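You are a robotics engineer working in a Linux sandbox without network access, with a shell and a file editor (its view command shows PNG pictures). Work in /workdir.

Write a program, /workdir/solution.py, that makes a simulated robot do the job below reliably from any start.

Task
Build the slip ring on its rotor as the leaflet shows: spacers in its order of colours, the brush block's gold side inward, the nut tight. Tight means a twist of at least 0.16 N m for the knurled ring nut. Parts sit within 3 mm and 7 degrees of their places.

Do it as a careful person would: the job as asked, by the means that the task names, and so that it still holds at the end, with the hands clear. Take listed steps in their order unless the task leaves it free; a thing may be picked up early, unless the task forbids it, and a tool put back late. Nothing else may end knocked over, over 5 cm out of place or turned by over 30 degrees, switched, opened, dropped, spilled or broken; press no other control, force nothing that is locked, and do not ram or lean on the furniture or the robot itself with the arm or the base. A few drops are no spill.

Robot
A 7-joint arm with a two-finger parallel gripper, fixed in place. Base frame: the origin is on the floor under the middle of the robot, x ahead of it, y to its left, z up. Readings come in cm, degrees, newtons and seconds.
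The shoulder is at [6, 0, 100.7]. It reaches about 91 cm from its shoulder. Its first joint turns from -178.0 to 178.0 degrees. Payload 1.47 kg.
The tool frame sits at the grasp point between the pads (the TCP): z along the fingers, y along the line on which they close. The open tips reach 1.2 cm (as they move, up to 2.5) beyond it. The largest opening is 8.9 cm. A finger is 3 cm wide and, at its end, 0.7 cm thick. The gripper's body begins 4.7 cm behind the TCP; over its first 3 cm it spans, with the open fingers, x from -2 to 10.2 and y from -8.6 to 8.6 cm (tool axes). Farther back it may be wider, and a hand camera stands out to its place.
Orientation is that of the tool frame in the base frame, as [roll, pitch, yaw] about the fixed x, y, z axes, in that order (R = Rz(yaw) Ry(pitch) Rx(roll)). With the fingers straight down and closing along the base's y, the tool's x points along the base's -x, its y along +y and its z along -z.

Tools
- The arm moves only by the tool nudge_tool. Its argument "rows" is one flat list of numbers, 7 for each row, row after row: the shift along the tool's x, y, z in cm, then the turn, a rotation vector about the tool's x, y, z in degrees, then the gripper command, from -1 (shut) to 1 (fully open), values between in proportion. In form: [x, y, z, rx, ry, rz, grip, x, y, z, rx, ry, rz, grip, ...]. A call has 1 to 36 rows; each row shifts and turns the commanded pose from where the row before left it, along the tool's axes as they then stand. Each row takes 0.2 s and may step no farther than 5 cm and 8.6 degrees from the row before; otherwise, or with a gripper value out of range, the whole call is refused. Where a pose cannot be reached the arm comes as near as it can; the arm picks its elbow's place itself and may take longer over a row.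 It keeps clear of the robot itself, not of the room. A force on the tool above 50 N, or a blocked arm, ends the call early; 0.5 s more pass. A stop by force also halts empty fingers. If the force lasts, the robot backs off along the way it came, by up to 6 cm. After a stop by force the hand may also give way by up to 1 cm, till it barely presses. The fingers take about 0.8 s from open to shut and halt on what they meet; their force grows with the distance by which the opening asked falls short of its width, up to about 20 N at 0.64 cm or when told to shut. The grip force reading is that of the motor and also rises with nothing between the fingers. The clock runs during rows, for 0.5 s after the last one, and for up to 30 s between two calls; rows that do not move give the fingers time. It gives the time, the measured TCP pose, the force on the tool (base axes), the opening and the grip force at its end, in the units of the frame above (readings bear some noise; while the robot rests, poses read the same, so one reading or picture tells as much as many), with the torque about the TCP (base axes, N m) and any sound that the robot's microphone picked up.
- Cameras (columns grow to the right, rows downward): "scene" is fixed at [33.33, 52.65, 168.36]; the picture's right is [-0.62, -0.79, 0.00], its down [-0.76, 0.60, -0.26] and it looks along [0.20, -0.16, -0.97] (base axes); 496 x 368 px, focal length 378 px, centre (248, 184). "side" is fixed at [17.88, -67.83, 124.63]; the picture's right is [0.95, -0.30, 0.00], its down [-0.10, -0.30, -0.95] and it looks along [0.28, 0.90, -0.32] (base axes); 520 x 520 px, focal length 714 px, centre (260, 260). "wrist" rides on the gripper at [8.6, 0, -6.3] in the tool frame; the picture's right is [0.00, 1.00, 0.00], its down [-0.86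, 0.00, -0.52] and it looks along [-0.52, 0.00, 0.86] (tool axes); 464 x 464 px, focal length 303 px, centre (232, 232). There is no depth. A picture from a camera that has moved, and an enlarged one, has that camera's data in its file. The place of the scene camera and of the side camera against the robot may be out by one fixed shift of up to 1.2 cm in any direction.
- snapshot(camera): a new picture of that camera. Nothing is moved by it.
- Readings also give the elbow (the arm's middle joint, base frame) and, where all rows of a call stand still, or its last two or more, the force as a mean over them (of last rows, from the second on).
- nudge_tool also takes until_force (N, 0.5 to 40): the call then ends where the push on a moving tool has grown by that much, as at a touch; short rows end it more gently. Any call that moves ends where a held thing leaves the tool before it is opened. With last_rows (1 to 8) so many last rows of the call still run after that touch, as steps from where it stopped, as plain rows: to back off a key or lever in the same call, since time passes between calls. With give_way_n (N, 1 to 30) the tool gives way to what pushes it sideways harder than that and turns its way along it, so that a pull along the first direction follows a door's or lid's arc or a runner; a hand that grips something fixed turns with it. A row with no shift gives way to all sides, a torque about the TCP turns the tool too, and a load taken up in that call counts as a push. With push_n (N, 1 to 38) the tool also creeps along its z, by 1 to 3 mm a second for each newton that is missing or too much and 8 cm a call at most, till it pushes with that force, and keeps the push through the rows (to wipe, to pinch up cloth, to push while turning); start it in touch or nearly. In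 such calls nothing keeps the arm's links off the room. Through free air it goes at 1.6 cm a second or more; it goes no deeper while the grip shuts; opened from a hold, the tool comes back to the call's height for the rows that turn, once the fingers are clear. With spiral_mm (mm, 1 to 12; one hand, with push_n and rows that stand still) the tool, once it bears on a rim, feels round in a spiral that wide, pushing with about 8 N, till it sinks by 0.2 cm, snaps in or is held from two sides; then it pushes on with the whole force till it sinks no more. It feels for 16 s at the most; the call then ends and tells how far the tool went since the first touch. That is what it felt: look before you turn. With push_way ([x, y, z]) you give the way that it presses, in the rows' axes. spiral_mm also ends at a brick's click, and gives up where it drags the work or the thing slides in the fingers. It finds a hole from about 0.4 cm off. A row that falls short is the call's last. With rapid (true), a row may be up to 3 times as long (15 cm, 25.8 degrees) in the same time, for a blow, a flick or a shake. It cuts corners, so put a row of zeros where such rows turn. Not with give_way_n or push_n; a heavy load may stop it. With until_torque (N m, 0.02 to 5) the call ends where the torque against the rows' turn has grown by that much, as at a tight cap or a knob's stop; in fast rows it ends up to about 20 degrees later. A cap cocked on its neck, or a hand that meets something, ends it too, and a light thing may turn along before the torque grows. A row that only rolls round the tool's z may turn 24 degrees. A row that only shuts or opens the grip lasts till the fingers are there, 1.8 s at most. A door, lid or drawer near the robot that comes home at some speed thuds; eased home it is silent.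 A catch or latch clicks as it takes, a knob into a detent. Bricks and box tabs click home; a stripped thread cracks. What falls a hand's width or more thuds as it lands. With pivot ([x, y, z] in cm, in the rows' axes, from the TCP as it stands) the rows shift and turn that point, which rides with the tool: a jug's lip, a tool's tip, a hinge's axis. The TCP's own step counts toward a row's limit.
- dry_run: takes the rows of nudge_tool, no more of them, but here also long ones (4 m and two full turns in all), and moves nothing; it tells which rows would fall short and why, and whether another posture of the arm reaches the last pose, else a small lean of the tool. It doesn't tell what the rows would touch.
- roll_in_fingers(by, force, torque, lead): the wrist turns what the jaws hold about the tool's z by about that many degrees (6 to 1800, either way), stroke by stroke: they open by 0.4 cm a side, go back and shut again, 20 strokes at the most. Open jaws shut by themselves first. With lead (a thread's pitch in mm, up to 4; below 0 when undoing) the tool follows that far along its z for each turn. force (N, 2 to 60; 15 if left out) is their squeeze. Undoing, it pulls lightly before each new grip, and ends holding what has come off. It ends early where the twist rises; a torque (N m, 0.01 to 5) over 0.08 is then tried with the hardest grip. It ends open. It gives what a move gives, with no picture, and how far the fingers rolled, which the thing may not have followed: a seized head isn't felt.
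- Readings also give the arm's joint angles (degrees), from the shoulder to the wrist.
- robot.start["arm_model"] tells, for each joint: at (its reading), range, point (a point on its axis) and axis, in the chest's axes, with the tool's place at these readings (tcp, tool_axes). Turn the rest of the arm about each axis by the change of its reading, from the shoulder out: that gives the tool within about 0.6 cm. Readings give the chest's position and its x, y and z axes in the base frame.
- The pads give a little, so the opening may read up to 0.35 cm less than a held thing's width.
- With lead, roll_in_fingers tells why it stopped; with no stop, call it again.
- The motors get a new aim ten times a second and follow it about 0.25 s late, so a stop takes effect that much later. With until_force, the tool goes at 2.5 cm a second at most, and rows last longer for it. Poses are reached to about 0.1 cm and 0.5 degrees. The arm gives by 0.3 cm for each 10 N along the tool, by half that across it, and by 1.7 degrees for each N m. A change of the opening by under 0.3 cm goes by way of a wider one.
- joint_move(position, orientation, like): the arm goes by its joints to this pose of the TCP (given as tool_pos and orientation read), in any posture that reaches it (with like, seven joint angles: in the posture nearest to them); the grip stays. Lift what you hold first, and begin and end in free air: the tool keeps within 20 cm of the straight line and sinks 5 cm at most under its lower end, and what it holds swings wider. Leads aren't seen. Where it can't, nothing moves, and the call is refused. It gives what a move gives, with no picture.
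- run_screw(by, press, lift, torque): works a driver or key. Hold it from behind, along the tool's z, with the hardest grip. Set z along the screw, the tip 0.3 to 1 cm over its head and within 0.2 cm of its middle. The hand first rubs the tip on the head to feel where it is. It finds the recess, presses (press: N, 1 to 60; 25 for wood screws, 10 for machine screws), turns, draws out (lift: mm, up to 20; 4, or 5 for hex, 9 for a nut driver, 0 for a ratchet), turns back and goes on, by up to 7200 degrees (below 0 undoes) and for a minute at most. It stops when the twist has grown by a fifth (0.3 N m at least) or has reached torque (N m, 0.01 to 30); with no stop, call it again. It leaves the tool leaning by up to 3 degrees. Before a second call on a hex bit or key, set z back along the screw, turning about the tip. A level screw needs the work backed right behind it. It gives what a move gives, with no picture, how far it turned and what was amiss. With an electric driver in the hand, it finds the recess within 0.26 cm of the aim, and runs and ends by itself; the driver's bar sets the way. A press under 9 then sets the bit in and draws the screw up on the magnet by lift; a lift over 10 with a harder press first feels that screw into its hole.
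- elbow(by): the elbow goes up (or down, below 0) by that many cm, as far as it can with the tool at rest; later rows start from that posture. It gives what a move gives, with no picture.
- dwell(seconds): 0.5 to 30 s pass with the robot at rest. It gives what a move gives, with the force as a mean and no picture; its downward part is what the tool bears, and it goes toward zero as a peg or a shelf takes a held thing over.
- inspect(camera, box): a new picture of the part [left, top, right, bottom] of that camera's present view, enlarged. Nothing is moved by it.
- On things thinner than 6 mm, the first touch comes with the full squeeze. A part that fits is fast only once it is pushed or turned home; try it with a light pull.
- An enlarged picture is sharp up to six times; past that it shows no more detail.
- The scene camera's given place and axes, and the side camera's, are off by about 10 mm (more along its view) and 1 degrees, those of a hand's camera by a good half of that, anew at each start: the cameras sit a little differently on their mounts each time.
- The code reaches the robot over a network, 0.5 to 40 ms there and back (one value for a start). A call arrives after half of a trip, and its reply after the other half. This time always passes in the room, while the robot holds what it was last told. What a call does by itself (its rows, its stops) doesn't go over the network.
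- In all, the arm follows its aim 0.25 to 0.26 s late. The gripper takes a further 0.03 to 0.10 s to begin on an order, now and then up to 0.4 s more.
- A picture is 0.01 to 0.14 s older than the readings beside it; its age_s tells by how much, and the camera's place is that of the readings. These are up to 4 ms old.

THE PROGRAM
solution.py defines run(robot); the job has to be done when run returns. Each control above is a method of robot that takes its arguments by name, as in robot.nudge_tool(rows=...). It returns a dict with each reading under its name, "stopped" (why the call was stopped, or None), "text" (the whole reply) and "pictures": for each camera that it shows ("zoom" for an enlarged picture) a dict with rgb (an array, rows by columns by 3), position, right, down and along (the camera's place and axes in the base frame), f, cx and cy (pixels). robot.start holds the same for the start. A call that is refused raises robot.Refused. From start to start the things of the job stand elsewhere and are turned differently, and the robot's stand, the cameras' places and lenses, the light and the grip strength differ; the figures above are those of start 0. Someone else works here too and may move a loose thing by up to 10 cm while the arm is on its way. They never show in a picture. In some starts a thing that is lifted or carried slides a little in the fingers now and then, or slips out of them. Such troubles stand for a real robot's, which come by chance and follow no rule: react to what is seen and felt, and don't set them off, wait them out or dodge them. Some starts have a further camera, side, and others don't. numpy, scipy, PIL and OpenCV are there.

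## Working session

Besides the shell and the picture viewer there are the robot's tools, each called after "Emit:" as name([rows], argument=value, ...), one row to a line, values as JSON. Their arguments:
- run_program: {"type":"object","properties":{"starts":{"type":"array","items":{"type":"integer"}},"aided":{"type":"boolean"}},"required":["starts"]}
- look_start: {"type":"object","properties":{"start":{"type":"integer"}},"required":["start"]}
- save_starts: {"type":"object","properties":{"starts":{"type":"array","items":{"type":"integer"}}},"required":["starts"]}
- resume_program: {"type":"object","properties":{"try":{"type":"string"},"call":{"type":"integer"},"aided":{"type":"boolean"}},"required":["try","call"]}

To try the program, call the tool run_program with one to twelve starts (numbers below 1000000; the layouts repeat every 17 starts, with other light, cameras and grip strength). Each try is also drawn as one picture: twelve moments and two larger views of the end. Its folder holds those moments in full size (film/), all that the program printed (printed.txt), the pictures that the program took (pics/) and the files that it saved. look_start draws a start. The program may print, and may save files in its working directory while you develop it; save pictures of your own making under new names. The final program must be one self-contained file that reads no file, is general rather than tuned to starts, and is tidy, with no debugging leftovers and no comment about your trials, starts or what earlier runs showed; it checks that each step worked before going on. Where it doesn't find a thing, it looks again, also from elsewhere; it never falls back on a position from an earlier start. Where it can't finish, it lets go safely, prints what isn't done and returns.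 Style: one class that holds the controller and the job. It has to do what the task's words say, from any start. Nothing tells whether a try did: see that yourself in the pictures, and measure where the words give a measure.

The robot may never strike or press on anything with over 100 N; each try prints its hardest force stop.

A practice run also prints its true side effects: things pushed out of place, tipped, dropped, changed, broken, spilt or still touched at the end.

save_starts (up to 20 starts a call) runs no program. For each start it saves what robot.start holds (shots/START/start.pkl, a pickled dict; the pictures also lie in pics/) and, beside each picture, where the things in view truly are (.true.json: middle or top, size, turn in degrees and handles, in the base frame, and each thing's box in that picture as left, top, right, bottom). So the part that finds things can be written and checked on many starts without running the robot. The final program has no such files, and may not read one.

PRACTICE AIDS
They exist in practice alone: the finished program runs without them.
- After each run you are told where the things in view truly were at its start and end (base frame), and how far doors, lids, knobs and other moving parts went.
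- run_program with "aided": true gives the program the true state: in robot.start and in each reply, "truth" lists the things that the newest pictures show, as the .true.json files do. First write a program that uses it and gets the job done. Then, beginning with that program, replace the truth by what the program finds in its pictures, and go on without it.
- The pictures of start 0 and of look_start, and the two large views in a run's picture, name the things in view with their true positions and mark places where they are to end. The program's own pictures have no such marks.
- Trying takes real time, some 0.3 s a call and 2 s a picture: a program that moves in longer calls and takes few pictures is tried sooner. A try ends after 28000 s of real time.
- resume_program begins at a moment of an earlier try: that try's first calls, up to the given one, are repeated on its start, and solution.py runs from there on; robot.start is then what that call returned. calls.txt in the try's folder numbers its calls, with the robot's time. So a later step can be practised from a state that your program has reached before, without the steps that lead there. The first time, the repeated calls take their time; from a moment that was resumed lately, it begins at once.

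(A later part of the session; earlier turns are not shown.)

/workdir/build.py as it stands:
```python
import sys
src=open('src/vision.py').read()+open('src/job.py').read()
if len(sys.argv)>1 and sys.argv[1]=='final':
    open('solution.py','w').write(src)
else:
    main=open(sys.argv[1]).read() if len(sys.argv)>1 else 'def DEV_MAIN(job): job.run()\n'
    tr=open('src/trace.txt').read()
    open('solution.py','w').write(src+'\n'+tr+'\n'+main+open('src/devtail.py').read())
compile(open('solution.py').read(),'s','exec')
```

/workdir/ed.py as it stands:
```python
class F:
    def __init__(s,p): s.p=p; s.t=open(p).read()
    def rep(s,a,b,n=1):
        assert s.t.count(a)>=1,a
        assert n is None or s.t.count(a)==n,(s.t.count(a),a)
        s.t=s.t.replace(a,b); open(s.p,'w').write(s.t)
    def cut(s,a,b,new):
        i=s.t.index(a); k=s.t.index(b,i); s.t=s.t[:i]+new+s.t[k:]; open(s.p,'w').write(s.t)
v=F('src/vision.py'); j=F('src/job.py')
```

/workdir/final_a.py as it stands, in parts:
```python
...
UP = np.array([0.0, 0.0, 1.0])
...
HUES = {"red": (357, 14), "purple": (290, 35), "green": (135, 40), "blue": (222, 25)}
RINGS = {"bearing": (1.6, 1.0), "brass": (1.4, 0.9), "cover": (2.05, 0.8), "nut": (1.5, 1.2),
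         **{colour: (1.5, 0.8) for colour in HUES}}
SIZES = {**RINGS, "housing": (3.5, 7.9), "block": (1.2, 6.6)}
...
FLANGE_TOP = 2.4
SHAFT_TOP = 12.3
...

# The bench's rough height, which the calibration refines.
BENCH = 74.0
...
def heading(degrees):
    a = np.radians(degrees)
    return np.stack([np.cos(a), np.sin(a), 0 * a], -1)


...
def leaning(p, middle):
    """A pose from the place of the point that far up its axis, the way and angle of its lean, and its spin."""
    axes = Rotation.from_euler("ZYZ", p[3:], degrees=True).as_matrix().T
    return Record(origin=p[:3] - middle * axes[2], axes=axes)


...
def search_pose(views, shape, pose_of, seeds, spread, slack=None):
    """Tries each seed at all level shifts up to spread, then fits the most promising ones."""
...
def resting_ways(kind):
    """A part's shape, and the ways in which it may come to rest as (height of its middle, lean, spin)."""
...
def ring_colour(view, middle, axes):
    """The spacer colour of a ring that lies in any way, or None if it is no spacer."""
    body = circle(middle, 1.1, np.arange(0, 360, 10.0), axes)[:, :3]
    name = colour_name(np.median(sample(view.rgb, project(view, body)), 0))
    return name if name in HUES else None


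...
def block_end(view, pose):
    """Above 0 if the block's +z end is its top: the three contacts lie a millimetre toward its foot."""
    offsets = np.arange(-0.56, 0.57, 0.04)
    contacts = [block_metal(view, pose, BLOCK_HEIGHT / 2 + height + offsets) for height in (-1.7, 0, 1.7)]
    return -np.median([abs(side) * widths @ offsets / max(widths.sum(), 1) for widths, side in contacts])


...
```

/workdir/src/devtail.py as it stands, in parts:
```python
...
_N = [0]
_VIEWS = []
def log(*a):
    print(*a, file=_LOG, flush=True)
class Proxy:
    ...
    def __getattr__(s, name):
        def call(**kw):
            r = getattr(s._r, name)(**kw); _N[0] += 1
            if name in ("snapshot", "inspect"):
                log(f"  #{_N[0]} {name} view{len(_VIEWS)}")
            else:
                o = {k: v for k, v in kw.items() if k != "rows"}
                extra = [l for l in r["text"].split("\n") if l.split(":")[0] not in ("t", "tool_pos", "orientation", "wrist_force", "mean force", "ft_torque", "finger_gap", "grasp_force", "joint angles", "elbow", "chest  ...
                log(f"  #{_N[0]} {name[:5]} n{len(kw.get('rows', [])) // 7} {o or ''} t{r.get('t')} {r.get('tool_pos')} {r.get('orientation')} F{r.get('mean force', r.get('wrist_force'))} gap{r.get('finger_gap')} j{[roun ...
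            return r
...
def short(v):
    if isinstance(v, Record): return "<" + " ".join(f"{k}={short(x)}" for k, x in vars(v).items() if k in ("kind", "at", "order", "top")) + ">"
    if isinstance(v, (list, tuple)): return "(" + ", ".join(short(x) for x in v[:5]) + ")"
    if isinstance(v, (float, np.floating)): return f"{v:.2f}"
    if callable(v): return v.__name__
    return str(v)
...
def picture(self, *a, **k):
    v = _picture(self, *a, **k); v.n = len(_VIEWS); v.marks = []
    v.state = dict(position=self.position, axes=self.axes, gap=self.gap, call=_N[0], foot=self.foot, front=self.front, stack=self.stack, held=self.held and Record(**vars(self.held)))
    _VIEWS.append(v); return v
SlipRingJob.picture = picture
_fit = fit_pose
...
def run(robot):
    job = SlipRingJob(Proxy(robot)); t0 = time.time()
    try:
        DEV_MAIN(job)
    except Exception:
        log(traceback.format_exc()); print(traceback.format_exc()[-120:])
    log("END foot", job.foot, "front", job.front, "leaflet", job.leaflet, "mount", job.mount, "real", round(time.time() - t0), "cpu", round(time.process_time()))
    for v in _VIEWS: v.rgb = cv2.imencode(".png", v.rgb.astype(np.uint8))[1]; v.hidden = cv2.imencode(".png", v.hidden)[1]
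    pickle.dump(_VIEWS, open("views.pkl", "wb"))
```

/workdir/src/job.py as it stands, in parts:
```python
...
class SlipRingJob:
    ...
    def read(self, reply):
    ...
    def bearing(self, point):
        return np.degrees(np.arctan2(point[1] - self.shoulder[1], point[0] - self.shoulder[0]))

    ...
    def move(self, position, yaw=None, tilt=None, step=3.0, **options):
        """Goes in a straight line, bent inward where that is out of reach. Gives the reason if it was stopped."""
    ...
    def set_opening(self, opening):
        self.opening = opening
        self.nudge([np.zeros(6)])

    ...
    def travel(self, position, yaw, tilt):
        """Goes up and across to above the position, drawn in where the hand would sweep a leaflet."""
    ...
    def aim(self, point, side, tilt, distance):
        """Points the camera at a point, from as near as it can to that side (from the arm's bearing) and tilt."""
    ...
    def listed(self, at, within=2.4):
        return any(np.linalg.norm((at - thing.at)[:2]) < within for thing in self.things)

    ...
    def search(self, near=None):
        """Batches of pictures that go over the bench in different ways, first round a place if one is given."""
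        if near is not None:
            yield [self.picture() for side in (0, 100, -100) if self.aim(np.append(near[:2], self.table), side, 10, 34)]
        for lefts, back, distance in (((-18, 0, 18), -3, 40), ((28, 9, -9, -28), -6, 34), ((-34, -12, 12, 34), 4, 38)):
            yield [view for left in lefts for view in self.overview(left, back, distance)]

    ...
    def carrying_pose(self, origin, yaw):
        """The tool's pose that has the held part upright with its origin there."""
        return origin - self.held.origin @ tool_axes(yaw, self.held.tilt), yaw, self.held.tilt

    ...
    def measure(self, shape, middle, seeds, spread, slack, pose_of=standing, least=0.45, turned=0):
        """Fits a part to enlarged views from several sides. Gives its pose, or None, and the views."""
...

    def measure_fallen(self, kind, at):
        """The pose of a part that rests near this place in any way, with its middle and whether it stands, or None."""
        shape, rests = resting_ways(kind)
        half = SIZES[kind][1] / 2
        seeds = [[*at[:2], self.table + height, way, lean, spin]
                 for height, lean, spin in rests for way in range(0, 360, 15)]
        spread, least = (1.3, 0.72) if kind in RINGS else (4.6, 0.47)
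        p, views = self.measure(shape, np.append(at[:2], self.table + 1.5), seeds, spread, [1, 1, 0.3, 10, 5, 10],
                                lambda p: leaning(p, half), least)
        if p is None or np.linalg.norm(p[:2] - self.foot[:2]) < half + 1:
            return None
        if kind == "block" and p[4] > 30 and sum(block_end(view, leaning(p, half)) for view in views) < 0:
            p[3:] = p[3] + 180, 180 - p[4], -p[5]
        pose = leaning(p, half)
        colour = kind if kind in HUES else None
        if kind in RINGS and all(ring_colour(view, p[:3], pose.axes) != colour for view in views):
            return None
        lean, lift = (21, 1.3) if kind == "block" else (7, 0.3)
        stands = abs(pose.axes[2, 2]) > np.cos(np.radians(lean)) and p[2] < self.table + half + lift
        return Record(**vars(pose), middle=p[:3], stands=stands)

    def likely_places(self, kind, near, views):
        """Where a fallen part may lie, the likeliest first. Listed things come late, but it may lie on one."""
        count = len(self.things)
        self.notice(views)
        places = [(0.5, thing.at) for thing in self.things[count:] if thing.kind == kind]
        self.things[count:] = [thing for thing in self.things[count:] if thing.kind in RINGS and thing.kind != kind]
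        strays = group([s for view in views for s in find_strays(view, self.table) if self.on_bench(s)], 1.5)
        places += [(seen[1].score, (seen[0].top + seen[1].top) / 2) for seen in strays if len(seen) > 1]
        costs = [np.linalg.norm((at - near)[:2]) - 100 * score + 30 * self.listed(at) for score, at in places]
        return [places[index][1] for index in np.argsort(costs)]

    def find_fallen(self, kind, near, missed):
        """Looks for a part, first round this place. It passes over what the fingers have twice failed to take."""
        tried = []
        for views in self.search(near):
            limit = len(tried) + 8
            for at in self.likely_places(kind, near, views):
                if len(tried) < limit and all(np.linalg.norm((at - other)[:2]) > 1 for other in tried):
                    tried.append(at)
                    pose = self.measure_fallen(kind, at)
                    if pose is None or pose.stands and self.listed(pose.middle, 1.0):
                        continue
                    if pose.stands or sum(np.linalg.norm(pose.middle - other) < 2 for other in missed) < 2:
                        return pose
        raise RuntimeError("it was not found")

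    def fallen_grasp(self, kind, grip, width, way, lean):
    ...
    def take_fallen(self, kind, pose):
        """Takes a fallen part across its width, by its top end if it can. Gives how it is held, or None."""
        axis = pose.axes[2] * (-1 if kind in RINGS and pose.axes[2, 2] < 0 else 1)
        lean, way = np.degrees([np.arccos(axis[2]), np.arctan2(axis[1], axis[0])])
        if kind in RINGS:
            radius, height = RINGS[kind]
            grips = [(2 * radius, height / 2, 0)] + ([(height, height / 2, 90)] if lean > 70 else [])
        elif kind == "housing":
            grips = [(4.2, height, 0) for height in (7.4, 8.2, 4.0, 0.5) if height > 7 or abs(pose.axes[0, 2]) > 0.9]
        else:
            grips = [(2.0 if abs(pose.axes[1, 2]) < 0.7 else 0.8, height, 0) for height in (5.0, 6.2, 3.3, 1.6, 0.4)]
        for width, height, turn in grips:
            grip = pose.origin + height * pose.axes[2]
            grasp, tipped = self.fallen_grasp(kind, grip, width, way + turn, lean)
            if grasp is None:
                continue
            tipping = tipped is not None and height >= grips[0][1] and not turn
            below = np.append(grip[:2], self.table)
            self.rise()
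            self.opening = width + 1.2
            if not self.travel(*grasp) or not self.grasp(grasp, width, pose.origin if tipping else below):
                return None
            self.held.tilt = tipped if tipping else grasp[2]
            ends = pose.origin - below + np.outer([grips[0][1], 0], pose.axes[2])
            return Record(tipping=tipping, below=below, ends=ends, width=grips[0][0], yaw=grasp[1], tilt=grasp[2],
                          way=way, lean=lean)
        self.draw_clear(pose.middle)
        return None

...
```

```bash
cd /workdir && cat > e4.py <<'EOF'
from ed import *
j.cut('''    def measure_fallen(self, kind, at):''','''    def likely_places(''','''    def fallen_pose(self, kind, p, views, floor):
        """A fallen part's pose from a fit, with its middle and whether it stands; None if its colour is wrong."""
        half = SIZES[kind][1] / 2
        if kind == "block" and p[4] > 30 and sum(block_end(view, leaning(p, half)) for view in views) < 0:
            p[3:] = p[3] + 180, 180 - p[4], -p[5]
        pose = leaning(p, half)
        colour = kind if kind in HUES else None
        if kind in RINGS and all(ring_colour(view, p[:3], pose.axes) != colour for view in views):
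            return None
        lean, lift = (21, 1.3) if kind == "block" else (7, 0.3)
        stands = abs(pose.axes[2, 2]) > np.cos(np.radians(lean)) and p[2] < self.table + half + lift
        return Record(**vars(pose), middle=p[:3], stands=stands, floor=floor)

    def measure_fallen(self, kind, at):
        """The pose of a part that rests on the bench near this place in any way, or None."""
        shape, rests = resting_ways(kind)
        half = SIZES[kind][1] / 2
        seeds = [[*at[:2], self.table + height, way, lean, spin]
                 for height, lean, spin in rests for way in range(0, 360, 15)]
        spread, least = (1.3, 0.72) if kind in RINGS else (4.6, 0.47)
        p, views = self.measure(shape, np.append(at[:2], self.table + 1.5), seeds, spread, FALLEN_SLACK,
                                lambda p: leaning(p, half), least)
        if p is None or np.linalg.norm(p[:2] - self.foot[:2]) < half + 1:
            return None
        return self.fallen_pose(kind, p, views, self.table)

    def measure_on_rotor(self, kind):
        """The pose of a ring that rests beside the shaft, on the stack, the flange or the plate, or None."""
        shape, rests = resting_ways(kind)
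        middle = self.foot + (self.stack / 2 + 2) * UP
        views = [self.picture(middle, 8) for side in range(-150, 151, 60) if self.aim(middle, side, -5, 28)]
        best, least = None, 0.66
        for outward in heading(np.arange(0, 360, 45)):
            facing = sorted(views, key=lambda view: -view.pos @ outward)[:2]
            for ledge, out in ((self.stack, 1.3), (FLANGE_TOP, 2.4), (0.6, 3.8)):
                seeds = [[*self.foot + out * outward + (ledge + height) * UP, way, lean, 0]
                         for height, lean, _ in rests[:7] for way in range(0, 360, 20) if lean or not way]
                p, quality = search_pose(facing, shape, lambda p: leaning(p, RINGS[kind][1] / 2), seeds, 1.0,
                                         FALLEN_SLACK)
                pose = self.fallen_pose(kind, p, facing, self.table + ledge)
                if pose and quality > least and np.linalg.norm(p[:2] - self.foot[:2]) > 0.35:
                    best, least = pose, quality
        return best

''')
j.rep('''        tried = []
        for views in self.search(near):
            limit = len(tried) + 8
            for at in self.likely_places(kind, near, views):
                if len(tried) < limit and all(np.linalg.norm((at - other)[:2]) > 1 for other in tried):
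                    tried.append(at)
                    pose = self.measure_fallen(kind, at)
                    if pose is None or pose.stands and self.listed(pose.middle, 1.0):
                        continue
                    if pose.stands or sum(np.linalg.norm(pose.middle - other) < 2 for other in missed) < 2:
                        return pose
        raise RuntimeError("it was not found")
''','''        for pose in self.fallen_poses(kind, near):
            if pose is None or pose.stands and self.listed(pose.middle, 1.0):
                continue
            if pose.stands or sum(np.linalg.norm(pose.middle - other) < 2 for other in missed) < 2:
                return pose
        raise RuntimeError("it was not found")
''')
j.rep('''    def find_fallen(self, kind, near, missed):''','''    def fallen_poses(self, kind, near):
        """Measures the likely places one by one. After each round of the bench, a ring is sought on the rotor."""
        tried = []
        for views in self.search(near):
            limit = len(tried) + 8
            for at in self.likely_places(kind, near, views):
                if len(tried) < limit and all(np.linalg.norm((at - other)[:2]) > 1 for other in tried):
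                    tried.append(at)
                    yield self.measure_fallen(kind, at)
            if kind in RINGS:
                yield self.measure_on_rotor(kind)

    def find_fallen(self, kind, near, missed):''')
j.rep("below = np.append(grip[:2], self.table)","below = np.append(grip[:2], pose.floor)")
v.rep('''# The bench's rough height''','''# How far the fit of a fallen part may stray from its guess: x, y, z, the way and angle of its lean, its spin.
FALLEN_SLACK = (1, 1, 0.3, 10, 5, 10)

# The bench's rough height''')
EOF
python3 e4.py && cat src/trace.txt && sed -i 's/measure_fallen/measure_fallen measure_on_rotor/' src/trace.txt && sed -i 's/("kind", "at", "order", "top")/("kind", "at", "order", "top", "middle", "floor")/' src/devtail.py
cat > d_top.py <<'EOF'
def DEV_MAIN(job):
    rng = np.random.default_rng(int(abs(job.robot.start["pictures"]["wrist"]["rgb"].sum())))
    put = job.put_ring; count = {}
    def put_ring(kind):
        count[kind] = count.get(kind, 0) + 1
        if count[kind] <= TIMES.get(kind, 0):
            r, a, h = rng.uniform(*OFF), rng.uniform(0, 360), rng.uniform(0.2, 1.2)
            pose = job.carrying_pose(job.foot + r * heading(a) + (SHAFT_TOP + h) * UP, job.bearing(job.foot))
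            job.travel(*pose); job.move(*pose)
            log("==== SLIP", kind, round(r, 2), round(a), round(h, 2))
            job.held = None; job.set_opening(job.gap + rng.uniform(0.4, 1.2)); job.set_opening(job.gap)
            raise InterruptedError("test")
        return put(kind)
    job.put_ring = put_ring
    job.run()
TIMES = dict(cover=3, nut=3); OFF = (0.6, 1.3)
EOF
python3 build.py d_top.py; cat slips.py
```

```text
TRACE_M = "read_order ring_grasp take_ring approach grasp insert ring_lift put_ring add tall_grasp take_tall take_housing take_block lower press put_back set_down block_lift true_up_housing measure find_fallen set_upright retrieve draw_clear leave_edge"
TRACE_F = "find_plate calibrate read_leaflet block_face block_end search_pose"
import re,glob,numpy as np,sys
for run in [r for a in sys.argv[1:] for r in sorted(glob.glob(f'runs/{a}*'))]:
    L=open(run+'/log.txt').read().split('\n')
    m=re.search(r'END foot \[([^\]]*)\] front (\S+)','\n'.join(L)); foot=np.array(m[1].split(),float); a=np.radians(float(m[2]))
    A=np.array([[np.cos(a),np.sin(a)],[-np.sin(a),np.cos(a)]]); loc=lambda p:(A@(np.array(p[:2])-foot[:2])).round(0)
    held=None
    for i,l in enumerate(L):
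        m=re.match(r'take_\w+\(<kind=(\w+) at=\[([^\]]*)\]>\) -> True',l)
        if m: held=(m[1],np.array(m[2].split(),float),i)
        if l.startswith(('add(','put_ring','put_back')): held=None
        m=re.search(r'#\d+ nudge.* t(\S+) \[([^\]]*)\].* gap(\S+)',l)
        if m and held and (float(m[3])<0.5 or 'left the tool' in l or 'thud' in l):
            pos=np.array(m[2].split(','),float); found=None
            for k in L[i:]:
                n=re.match(r'find_fallen',k)
                q=re.match(r'search_pose\(\) -> \(\[([^\]]*)\], (\S+)\)',k)
                if q: last=(np.array(q[1].split(),float),q[2])
                if n: found=last; break
                if k.startswith('add('): break
            print(run[5:],held[0],'from',loc(held[1]),'slip at',loc(pos),round(pos[2]-foot[2]),'->',found and (loc(found[0]),'lean',round(found[0][4]),found[1]))
            held=None
```

Emit:
run_program(starts=[7006,521,522,523,524,525])

```text
start 7006: the program ran to its end; ended at 2499 s after 836 calls; force stops 0; side effects: none; picture: runs/034_start7006/film.png
truly, at the start (base frame, cm): ball bearing middle [25.9, 59.2, 74.5], turned 94.0 degrees; red spacer middle [25.4, 40.0, 74.4], turned -141.0 degrees; brass contact ring middle [33.2, 46.4, 74.4], turned -157.0 degrees; purple spacer middle [53.2, 39.9, 74.4], turned -168.0 degrees; brass contact ring middle [29.8, 51.5, 74.4], turned -120.0 degrees; green spacer middle [22.5, 45.3, 74.4], turned -83.0 degrees; brass contact ring middle [34.7, 54.9, 74.4], turned 116.0 degrees; blue spacer middle [40.1, 50.4, 74.4], turned -2.0 degrees; ball bearing middle [43.0, 21.9, 74.5], turned -102.0 degrees; clear housing middle [61.2, 34.6, 77.9], turned -44.0 degrees; orange brush block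 middle [52.6, 25.5, 77.7], turned -54.0 degrees; end cover middle [63.9, 20.9, 74.4], turned -8.0 degrees; knurled ring nut middle [55.8, 16.5, 74.6], turned 162.0 degrees; brush stand middle [52.6, 25.5, 74.9], turned -54.0 degrees; slip ring rotor middle [41.4, 38.5, 80.4], turned -45.0 degrees; blue lead middle [66.5, 9.9, 74.2]
truly, at the end (base frame, cm): ball bearing middle [41.4, 38.5, 83.7], turned 85.0 degrees; red spacer middle [41.4, 38.5, 77.8], turned -173.0 degrees; brass contact ring middle [41.4, 38.5, 78.6], turned 174.0 degrees; purple spacer middle [41.4, 38.6, 79.5], turned 137.0 degrees; brass contact ring middle [41.4, 38.5, 80.3], turned -134.0 degrees; green spacer middle [41.4, 38.6, 81.1], turned -102.0 degrees; brass contact ring middle [41.4, 38.6, 82.0], turned 105.0 degrees; blue spacer middle [41.4, 38.5, 82.8], turned -6.0 degrees; ball bearing middle [41.4, 38.5, 76.9], turned -107.0 degrees; clear housing middle [41.0, 38.0, 80.3], turned -43.0 degrees; orange brush block middle [39.6, 36.6, 80.5], turned -43.0 degrees; end cover middle [41.4, 38.5, 84.7], turned 161.0 degrees; knurled ring nut middle [41.4, 38.5, 85.8], turned 2.0 degrees; slip ring rotor middle [41.4, 38.5, 80.4], turned -43.0 degrees; brush stand middle [59.1, 16.4, 74.9], turned -28.0 degrees; leaflet middle [60.7, 57.9, 87.3], turned -45.0 degrees
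A part has slipped out of the fingers.
The slip ring is built and its nut is tight.

start 521: the simulator could not run this start; take another

start 522: the program ran to its end; ended at 1072 s after 461 calls; force stops 0; side effects: none; picture: runs/034_start522/film.png
truly, at the start (base frame, cm): ball bearing middle [46.9, 30.5, 74.5], turned -63.0 degrees; red spacer middle [27.5, 36.9, 74.4], turned 79.0 degrees; brass contact ring middle [31.4, 47.0, 74.4], turned -95.0 degrees; purple spacer middle [23.6, 52.4, 74.4], turned -77.0 degrees; brass contact ring middle [41.5, 21.5, 74.4], turned 73.0 degrees; green spacer middle [35.7, 55.1, 74.4], turned -95.0 degrees; brass contact ring middle [42.2, 43.7, 74.4], turned -170.0 degrees; blue spacer middle [21.2, 44.9, 74.4], turned 69.0 degrees; ball bearing middle [29.6, 27.4, 74.5], turned 94.0 degrees; clear housing middle [61.3, 28.3, 77.9], turned 76.0 degrees; orange brush block middle [54.5, 23.6, 77.7], turned -37.0 degrees; end cover middle [60.5, 16.4, 74.4], turned 94.0 degrees; knurled ring nut middle [48.2, 19.9, 74.6], turned -45.0 degrees; slip ring rotor middle [37.8, 35.0, 80.4], turned -45.0 degrees; brush stand middle [54.5, 23.6, 74.9], turned -37.0 degrees; blue lead middle [62.9, 6.4, 74.2]
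truly, at the end (base frame, cm): ball bearing middle [37.8, 35.0, 83.7], turned -63.0 degrees; red spacer middle [37.8, 35.0, 77.8], turned 105.0 degrees; brass contact ring middle [37.8, 35.0, 80.3], turned -104.0 degrees; purple spacer middle [37.8, 35.0, 79.5], turned -104.0 degrees; brass contact ring middle [37.8, 35.0, 82.0], turned 95.0 degrees; green spacer middle [37.8, 35.0, 81.1], turned -175.0 degrees; brass contact ring middle [37.8, 35.0, 78.6], turned 167.0 degrees; blue spacer middle [37.8, 35.0, 82.8], turned 50.0 degrees; ball bearing middle [37.8, 35.0, 76.9], turned 69.0 degrees; clear housing middle [37.4, 34.6, 80.3], turned -44.0 degrees; orange brush block middle [36.0, 33.1, 80.5], turned -44.0 degrees; end cover middle [37.8, 35.0, 84.7], turned -72.0 degrees; knurled ring nut middle [37.8, 35.0, 85.8], turned 29.0 degrees; slip ring rotor middle [37.8, 35.0, 80.4], turned -43.0 degrees; brush stand middle [54.5, 23.6, 74.9], turned -36.0 degrees; leaflet middle [57.2, 54.4, 87.3], turned -45.0 degrees
A part has slipped out of the fingers.
The slip ring is built and its nut is tight.

start 523: the simulator could not run this start; take another

start 524: the program did not end by itself; ended at 3619 s after 1074 calls; force stops 0; side effects: sr nut on the floor; picture: runs/034_start524/film.png
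truly, at the start (base frame, cm): ball bearing middle [54.9, -33.6, 74.5], turned 158.0 degrees; red spacer middle [15.4, -42.8, 74.4], turned 117.0 degrees; brass contact ring middle [24.0, -61.9, 74.4], turned 24.0 degrees; purple spacer middle [39.0, -34.6, 74.4], turned -32.0 degrees; brass contact ring middle [28.4, -58.4, 74.4], turned -132.0 degrees; green spacer middle [24.3, -31.0, 74.4], turned -61.0 degrees; brass contact ring middle [44.5, -39.1, 74.4], turned -7.0 degrees; blue spacer middle [47.4, -29.1, 74.4], turned -24.0 degrees; ball bearing middle [16.2, -50.8, 74.5], turned -149.0 degrees; clear housing middle [36.8, -49.3, 77.9], turned -148.0 degrees; orange brush block middle [15.6, -61.8, 77.7], turned -146.0 degrees; end cover middle [4.1, -59.5, 74.4], turned 153.0 degrees; knurled ring nut middle [6.8, -51.5, 74.6], turned 150.0 degrees; scrap tray middle [52.0, -8.8, 75.4], turned -135.0 degrees; black clamp knob middle [61.9, 2.5, 83.2], turned -135.0 degrees; blue contact lid middle [61.9, 2.5, 81.7], turned -135.0 degrees
truly, at the end (base frame, cm): ball bearing middle [27.9, -44.9, 83.7], turned -171.0 degrees; red spacer middle [27.9, -44.9, 77.8], turned 131.0 degrees; brass contact ring middle [27.9, -44.9, 80.3], turned 96.0 degrees; purple spacer middle [27.9, -44.9, 79.5], turned -46.0 degrees; brass contact ring middle [27.9, -44.9, 78.6], turned -86.0 degrees; green spacer middle [27.9, -44.9, 81.1], turned -73.0 degrees; brass contact ring middle [27.9, -44.9, 82.0], turned -23.0 degrees; blue spacer middle [27.9, -44.9, 82.8], turned -53.0 degrees; ball bearing middle [27.9, -45.0, 76.9], turned -153.0 degrees; clear housing middle [27.3, -44.6, 80.3], turned -120.0 degrees; orange brush block middle [25.5, -43.6, 80.5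], turned -120.0 degrees; end cover middle [27.9, -44.9, 84.7], turned -164.0 degrees; knurled ring nut middle [86.5, -34.6, 0.6], turned 35.0 degrees; slip ring rotor middle [27.9, -44.9, 80.4], turned -135.0 degrees; leaflet middle [49.1, -62.2, 87.3], turned -135.0 degrees; brush stand middle [15.5, -62.0, 74.9], turned -143.0 degrees
A part has slipped out of the fingers.
A part has slipped out of the fingers.

start 525: the simulator could not run this start; take another
```

```bash
cd /workdir && cp final_a.py solution.py && md5sum solution.py && ls runs | tail -7; for r in runs/034_*; do echo "== $r"; ls $r | tr '\n' ' '; [ -f $r/log.txt ] && grep -n "==== SLIP\|^measure_on_rotor\|^find_fallen\|^set_upright\|^draw_clear\|^press\|HOUSING TURN\|^END\|^add(" $r/log.txt | grep -v "add(\(bearing\|red\|brass\|purple\|green\|blue\))" | sed 's/kind=//g' | cut -c1-150; done; free -m; uptime
```

```text
09d8e5694f5822afba537c349098355e  solution.py
033_start7012
034_start521
034_start522
034_start523
034_start524
034_start525
034_start7006
== runs/034_start521
log.txt pics printed.txt solution.py 463:HOUSING TURN -0.0
465:add(housing) -> None
517:HOUSING TURN -1.6
519:add(block) -> None
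542:==== SLIP cover 1.2 165 0.37
558:press([51.99 35.01 85.11], 37.28) -> None
666:find_fallen(cover, [50.89 35.45 89.31]) -> <middle=[52.61 35.15 84.72] floor=84.31>
888:find_fallen(cover, [52.2  35.07 84.84]) -> <middle=[49.01 32.16 76.78] floor=74.61>
1112:find_fallen(cover, [49.2  32.37 76.44]) -> <middle=[49.08 32.24 76.65] floor=74.61>
1562:find_fallen(cover, [49.32 32.37 76.27]) -> <middle=[51.74 34.46 84.74] floor=84.31>
== runs/034_start522
calls.txt film film.png log.txt pics printed.txt solution.py views.pkl 473:HOUSING TURN -0.3
475:add(housing) -> None
531:HOUSING TURN -0.5
533:add(block) -> None
554:==== SLIP cover 0.8 56 0.65
571:press([37.86 35.   85.1 ], 47.69) -> None
594:find_fallen(cover, [38.26 35.63 89.32]) -> <middle=[47.29 47.62 74.4 ] floor=74.00>
617:==== SLIP cover 0.79 271 1.12
632:press([37.86 35.   85.1 ], 47.69) -> None
653:find_fallen(cover, [38.22 34.6  90.2 ]) -> <middle=[50.88 39.88 74.39] floor=74.00>
687:press([37.86 35.   85.1 ], 47.69) -> None
707:find_fallen(cover, [41.31 36.53 90.91]) -> <middle=[42.81 49.5  74.37] floor=74.00>
748:add(cover) -> None
769:==== SLIP nut 0.61 62 0.37
806:HOUSING TURN 0.9
807:add(nut) -> None
809:END foot [37.86 35.   74.  ] front 45.02330377785762 leaflet namespace(origin=array([50.1 , 47.45, 74.  ]), axes=array([[ 0.72,  0.7 ,  0.  ],
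== runs/034_start523
log.txt pics printed.txt solution.py 404:find_fallen(bearing, [48.94 49.38 90.67]) -> <middle=[48.76 49.12 74.48] floor=74.02>
490:HOUSING TURN -0.4
492:add(housing) -> None
551:HOUSING TURN -0.9
553:add(block) -> None
574:==== SLIP cover 1.04 146 1.19
589:press([55.54 31.46 85.12], 32.42) -> None
700:find_fallen(cover, [54.63 32.06 90.17]) -> <middle=[58.04 29.87 78.51] floor=76.42>
701:draw_clear([58.04 29.87 78.51]) -> None
739:find_fallen(cover, [48.17 31.28 96.9 ]) -> <middle=[34.21 27.88 75.78] floor=74.02>
764:find_fallen(cover, [34.12 27.95 74.45]) -> <middle=[33.6  28.38 75.97] floor=74.02>
979:find_fallen(cover, [33.58 28.28 74.44]) -> <middle=[57.14 30.1  78.2 ] floor=76.42>
1311:find_fallen(cover, [57.56 30.24 77.59]) -> <middle=[55.83 32.12 84.89] floor=84.32>
1540:find_fallen(cover, [55.82 32.17 84.82]) -> <middle=[57.98 33.89 78.51] floor=76.42>
1888:find_fallen(cover, [57.95 33.83 77.45]) -> <middle=[58.4  33.8  76.38] floor=74.62>
1889:draw_clear([58.4  33.8  76.38]) -> None
1998:find_fallen(cover, [48.21 31.07 96.95]) -> <middle=[56.11 33.97 78.28] floor=76.42>
1999:draw_clear([56.11 33.97 78.28]) -> None
== runs/034_start524
calls.txt film film.png log.txt pics printed.txt solution.py 354:find_fallen(blue, [ 35.08 -39.05  90.79]) -> <middle=[ 44.   -32.3   74.35] floor=73.94>
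433:press([ 27.9  -44.93  84.24], -64.01) -> None
453:find_fallen(bearing, [ 31.5  -43.46  90.54]) -> <middle=[ 40.76 -39.64  74.43] floor=73.94>
546:HOUSING TURN -0.5
548:add(housing) -> None
603:HOUSING TURN -1.2
605:add(block) -> None
627:==== SLIP cover 0.64 37 0.35
646:press([ 27.9  -44.93  85.04], -64.01) -> None
749:find_fallen(cover, [ 28.43 -44.72  89.09]) -> <middle=[ 28.52 -44.69  86.05] floor=84.24>
770:set_upright(cover, <>) -> None
788:find_fallen(cover, [ 43.95 -42.39  74.81]) -> <middle=[ 43.42 -41.96  74.34] floor=73.94>
810:==== SLIP cover 1.26 162 0.6
826:press([ 27.9  -44.93  85.04], -64.01) -> None
846:find_fallen(cover, [ 26.64 -44.53  89.28]) -> <middle=[ 13.22 -49.06  74.35] floor=73.94>
868:==== SLIP cover 0.63 102 1.18
884:press([ 27.9  -44.93  85.04], -64.01) -> None
904:find_fallen(cover, [ 27.88 -44.17  89.9 ]) -> <middle=[ 30.04 -28.74  74.35] floor=73.94>
947:add(cover) -> None
970:==== SLIP nut 1.2 92 0.54
995:find_fallen(nut, [ 27.79 -43.68  89.34]) -> <middle=[ 30.63 -46.09  75.53] floor=73.94>
996:draw_clear([ 30.63 -46.09  75.53]) -> None
1095:find_fallen(nut, [ 25.42 -45.73  89.76]) -> <middle=[ 29.93 -42.75  78.05] floor=76.34>
1210:find_fallen(nut, [ 30.27 -42.58  77.12]) -> <middle=[ 26.09 -46.54  77.88] floor=76.34>
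1211:draw_clear([ 26.09 -46.54  77.88]) -> None
1266:find_fallen(nut, [ 28.51 -37.55  97.16]) -> <middle=[ 51.97 -45.27  75.68] floor=73.94>
1274:draw_clear([ 51.97 -45.27  75.68]) -> None
1393:find_fallen(nut, [ 49.2  -42.44  87.89]) -> <middle=[ 29.96 -44.42  77.83] floor=76.34>
1394:draw_clear([ 29.96 -44.42  77.83]) -> None
1604:find_fallen(nut, [ 28.37 -37.69  97.49]) -> <middle=[ 26.04 -46.77  78.15] floor=76.34>
1605:draw_clear([ 26.04 -46.77  78.15]) -> None
== runs/034_start525
log.txt pics printed.txt solution.py 164:press([51.98 35.02 79.48], 37.29) -> None
186:find_fallen(brass, [51.76 34.97 90.81]) -> <middle=[56.26 42.66 74.45] floor=73.98>
299:find_fallen(brass, [59.28 43.97 88.53]) -> <middle=[57.45 37.64 74.49] floor=73.98>
550:HOUSING TURN -1.1
552:add(housing) -> None
614:HOUSING TURN -1.1
616:add(block) -> None
640:==== SLIP cover 0.98 219 0.85
657:press([51.98 35.02 85.08], 37.29) -> None
889:find_fallen(cover, [51.26 34.45 89.64]) -> <middle=[49.1  32.03 76.59] floor=74.58>
1121:find_fallen(cover, [49.33 32.11 76.21]) -> <middle=[49.12 31.95 76.52] floor=74.58>
1319:find_fallen(cover, [49.23 32.09 76.11]) -> <middle=[56.58 53.31 75.87] floor=73.98>
1528:find_fallen(cover, [56.67 53.51 75.41]) -> <middle=[54.13 34.12 78.3 ] floor=76.38>
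1529:draw_clear([54.13 34.12 78.3 ]) -> None
1845:find_fallen(cover, [44.7  34.04 97.05]) -> <middle=[52.77 35.17 84.74] floor=84.28>
1914:find_fallen(cover, [52.76 35.1  84.74]) -> <middle=[32.96 28.83 76.12] floor=73.98>
== runs/034_start7006
calls.txt film film.png log.txt pics printed.txt solution.py views.pkl 85:find_fallen(bearing, [43.08 21.88 78.98]) -> <middle=[43.21 21.77 74.43] floor=73.96>
497:HOUSING TURN 0.0
499:add(housing) -> None
553:HOUSING TURN 1.3
555:add(block) -> None
577:==== SLIP cover 0.82 270 1.09
594:press([41.4  38.53 85.06], 47.44) -> None
615:find_fallen(cover, [41.34 37.69 89.74]) -> <middle=[43.29 29.24 74.41] floor=73.96>
637:==== SLIP cover 0.99 308 1.06
655:press([41.4  38.53 85.06], 47.44) -> None
676:find_fallen(cover, [42.09 37.81 89.82]) -> <middle=[54.39 31.8  74.37] floor=73.96>
699:==== SLIP cover 0.98 347 1.06
715:press([41.4  38.53 85.06], 47.44) -> None
736:find_fallen(cover, [42.36 38.32 89.77]) -> <middle=[49.8  37.29 74.36] floor=73.96>
778:add(cover) -> None
801:==== SLIP nut 0.72 105 0.88
918:find_fallen(nut, [41.2  39.2  89.54]) -> <middle=[43.38 40.81 78.04] floor=76.36>
1041:find_fallen(nut, [43.61 41.06 77.18]) -> <middle=[39.22 35.34 76.19] floor=74.56>
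1042:draw_clear([39.22 35.34 76.19]) -> None
1161:find_fallen(nut, [34.38 36.29 97.37]) -> <middle=[39.32 35.53 76.12] floor=74.56>
1162:draw_clear([39.32 35.53 76.12]) -> None
1276:find_fallen(nut, [34.47 36.39 97.53]) -> <middle=[54.42 16.52 74.62] floor=73.96>
1329:==== SLIP nut 0.89 134 0.8
1366:HOUSING TURN 4.6
1367:HOUSING TURN 4.6
1390:HOUSING TURN 0.7
1412:HOUSING TURN 1.8
1413:add(nut) -> None
1415:END foot [41.4  38.53 73.96] front 45.15723057794572 leaflet namespace(origin=array([53.7 , 50.82, 73.96]), axes=array([[ 0.71,  0.71,  0.  ],
               total        used        free      shared  buff/cache   available
Mem:            3987         277        3793          13          79        3709
Swap:              0           0           0
 09:43:43 up 13:03,  0 users,  load average: 0.00, 0.00, 0.34
```

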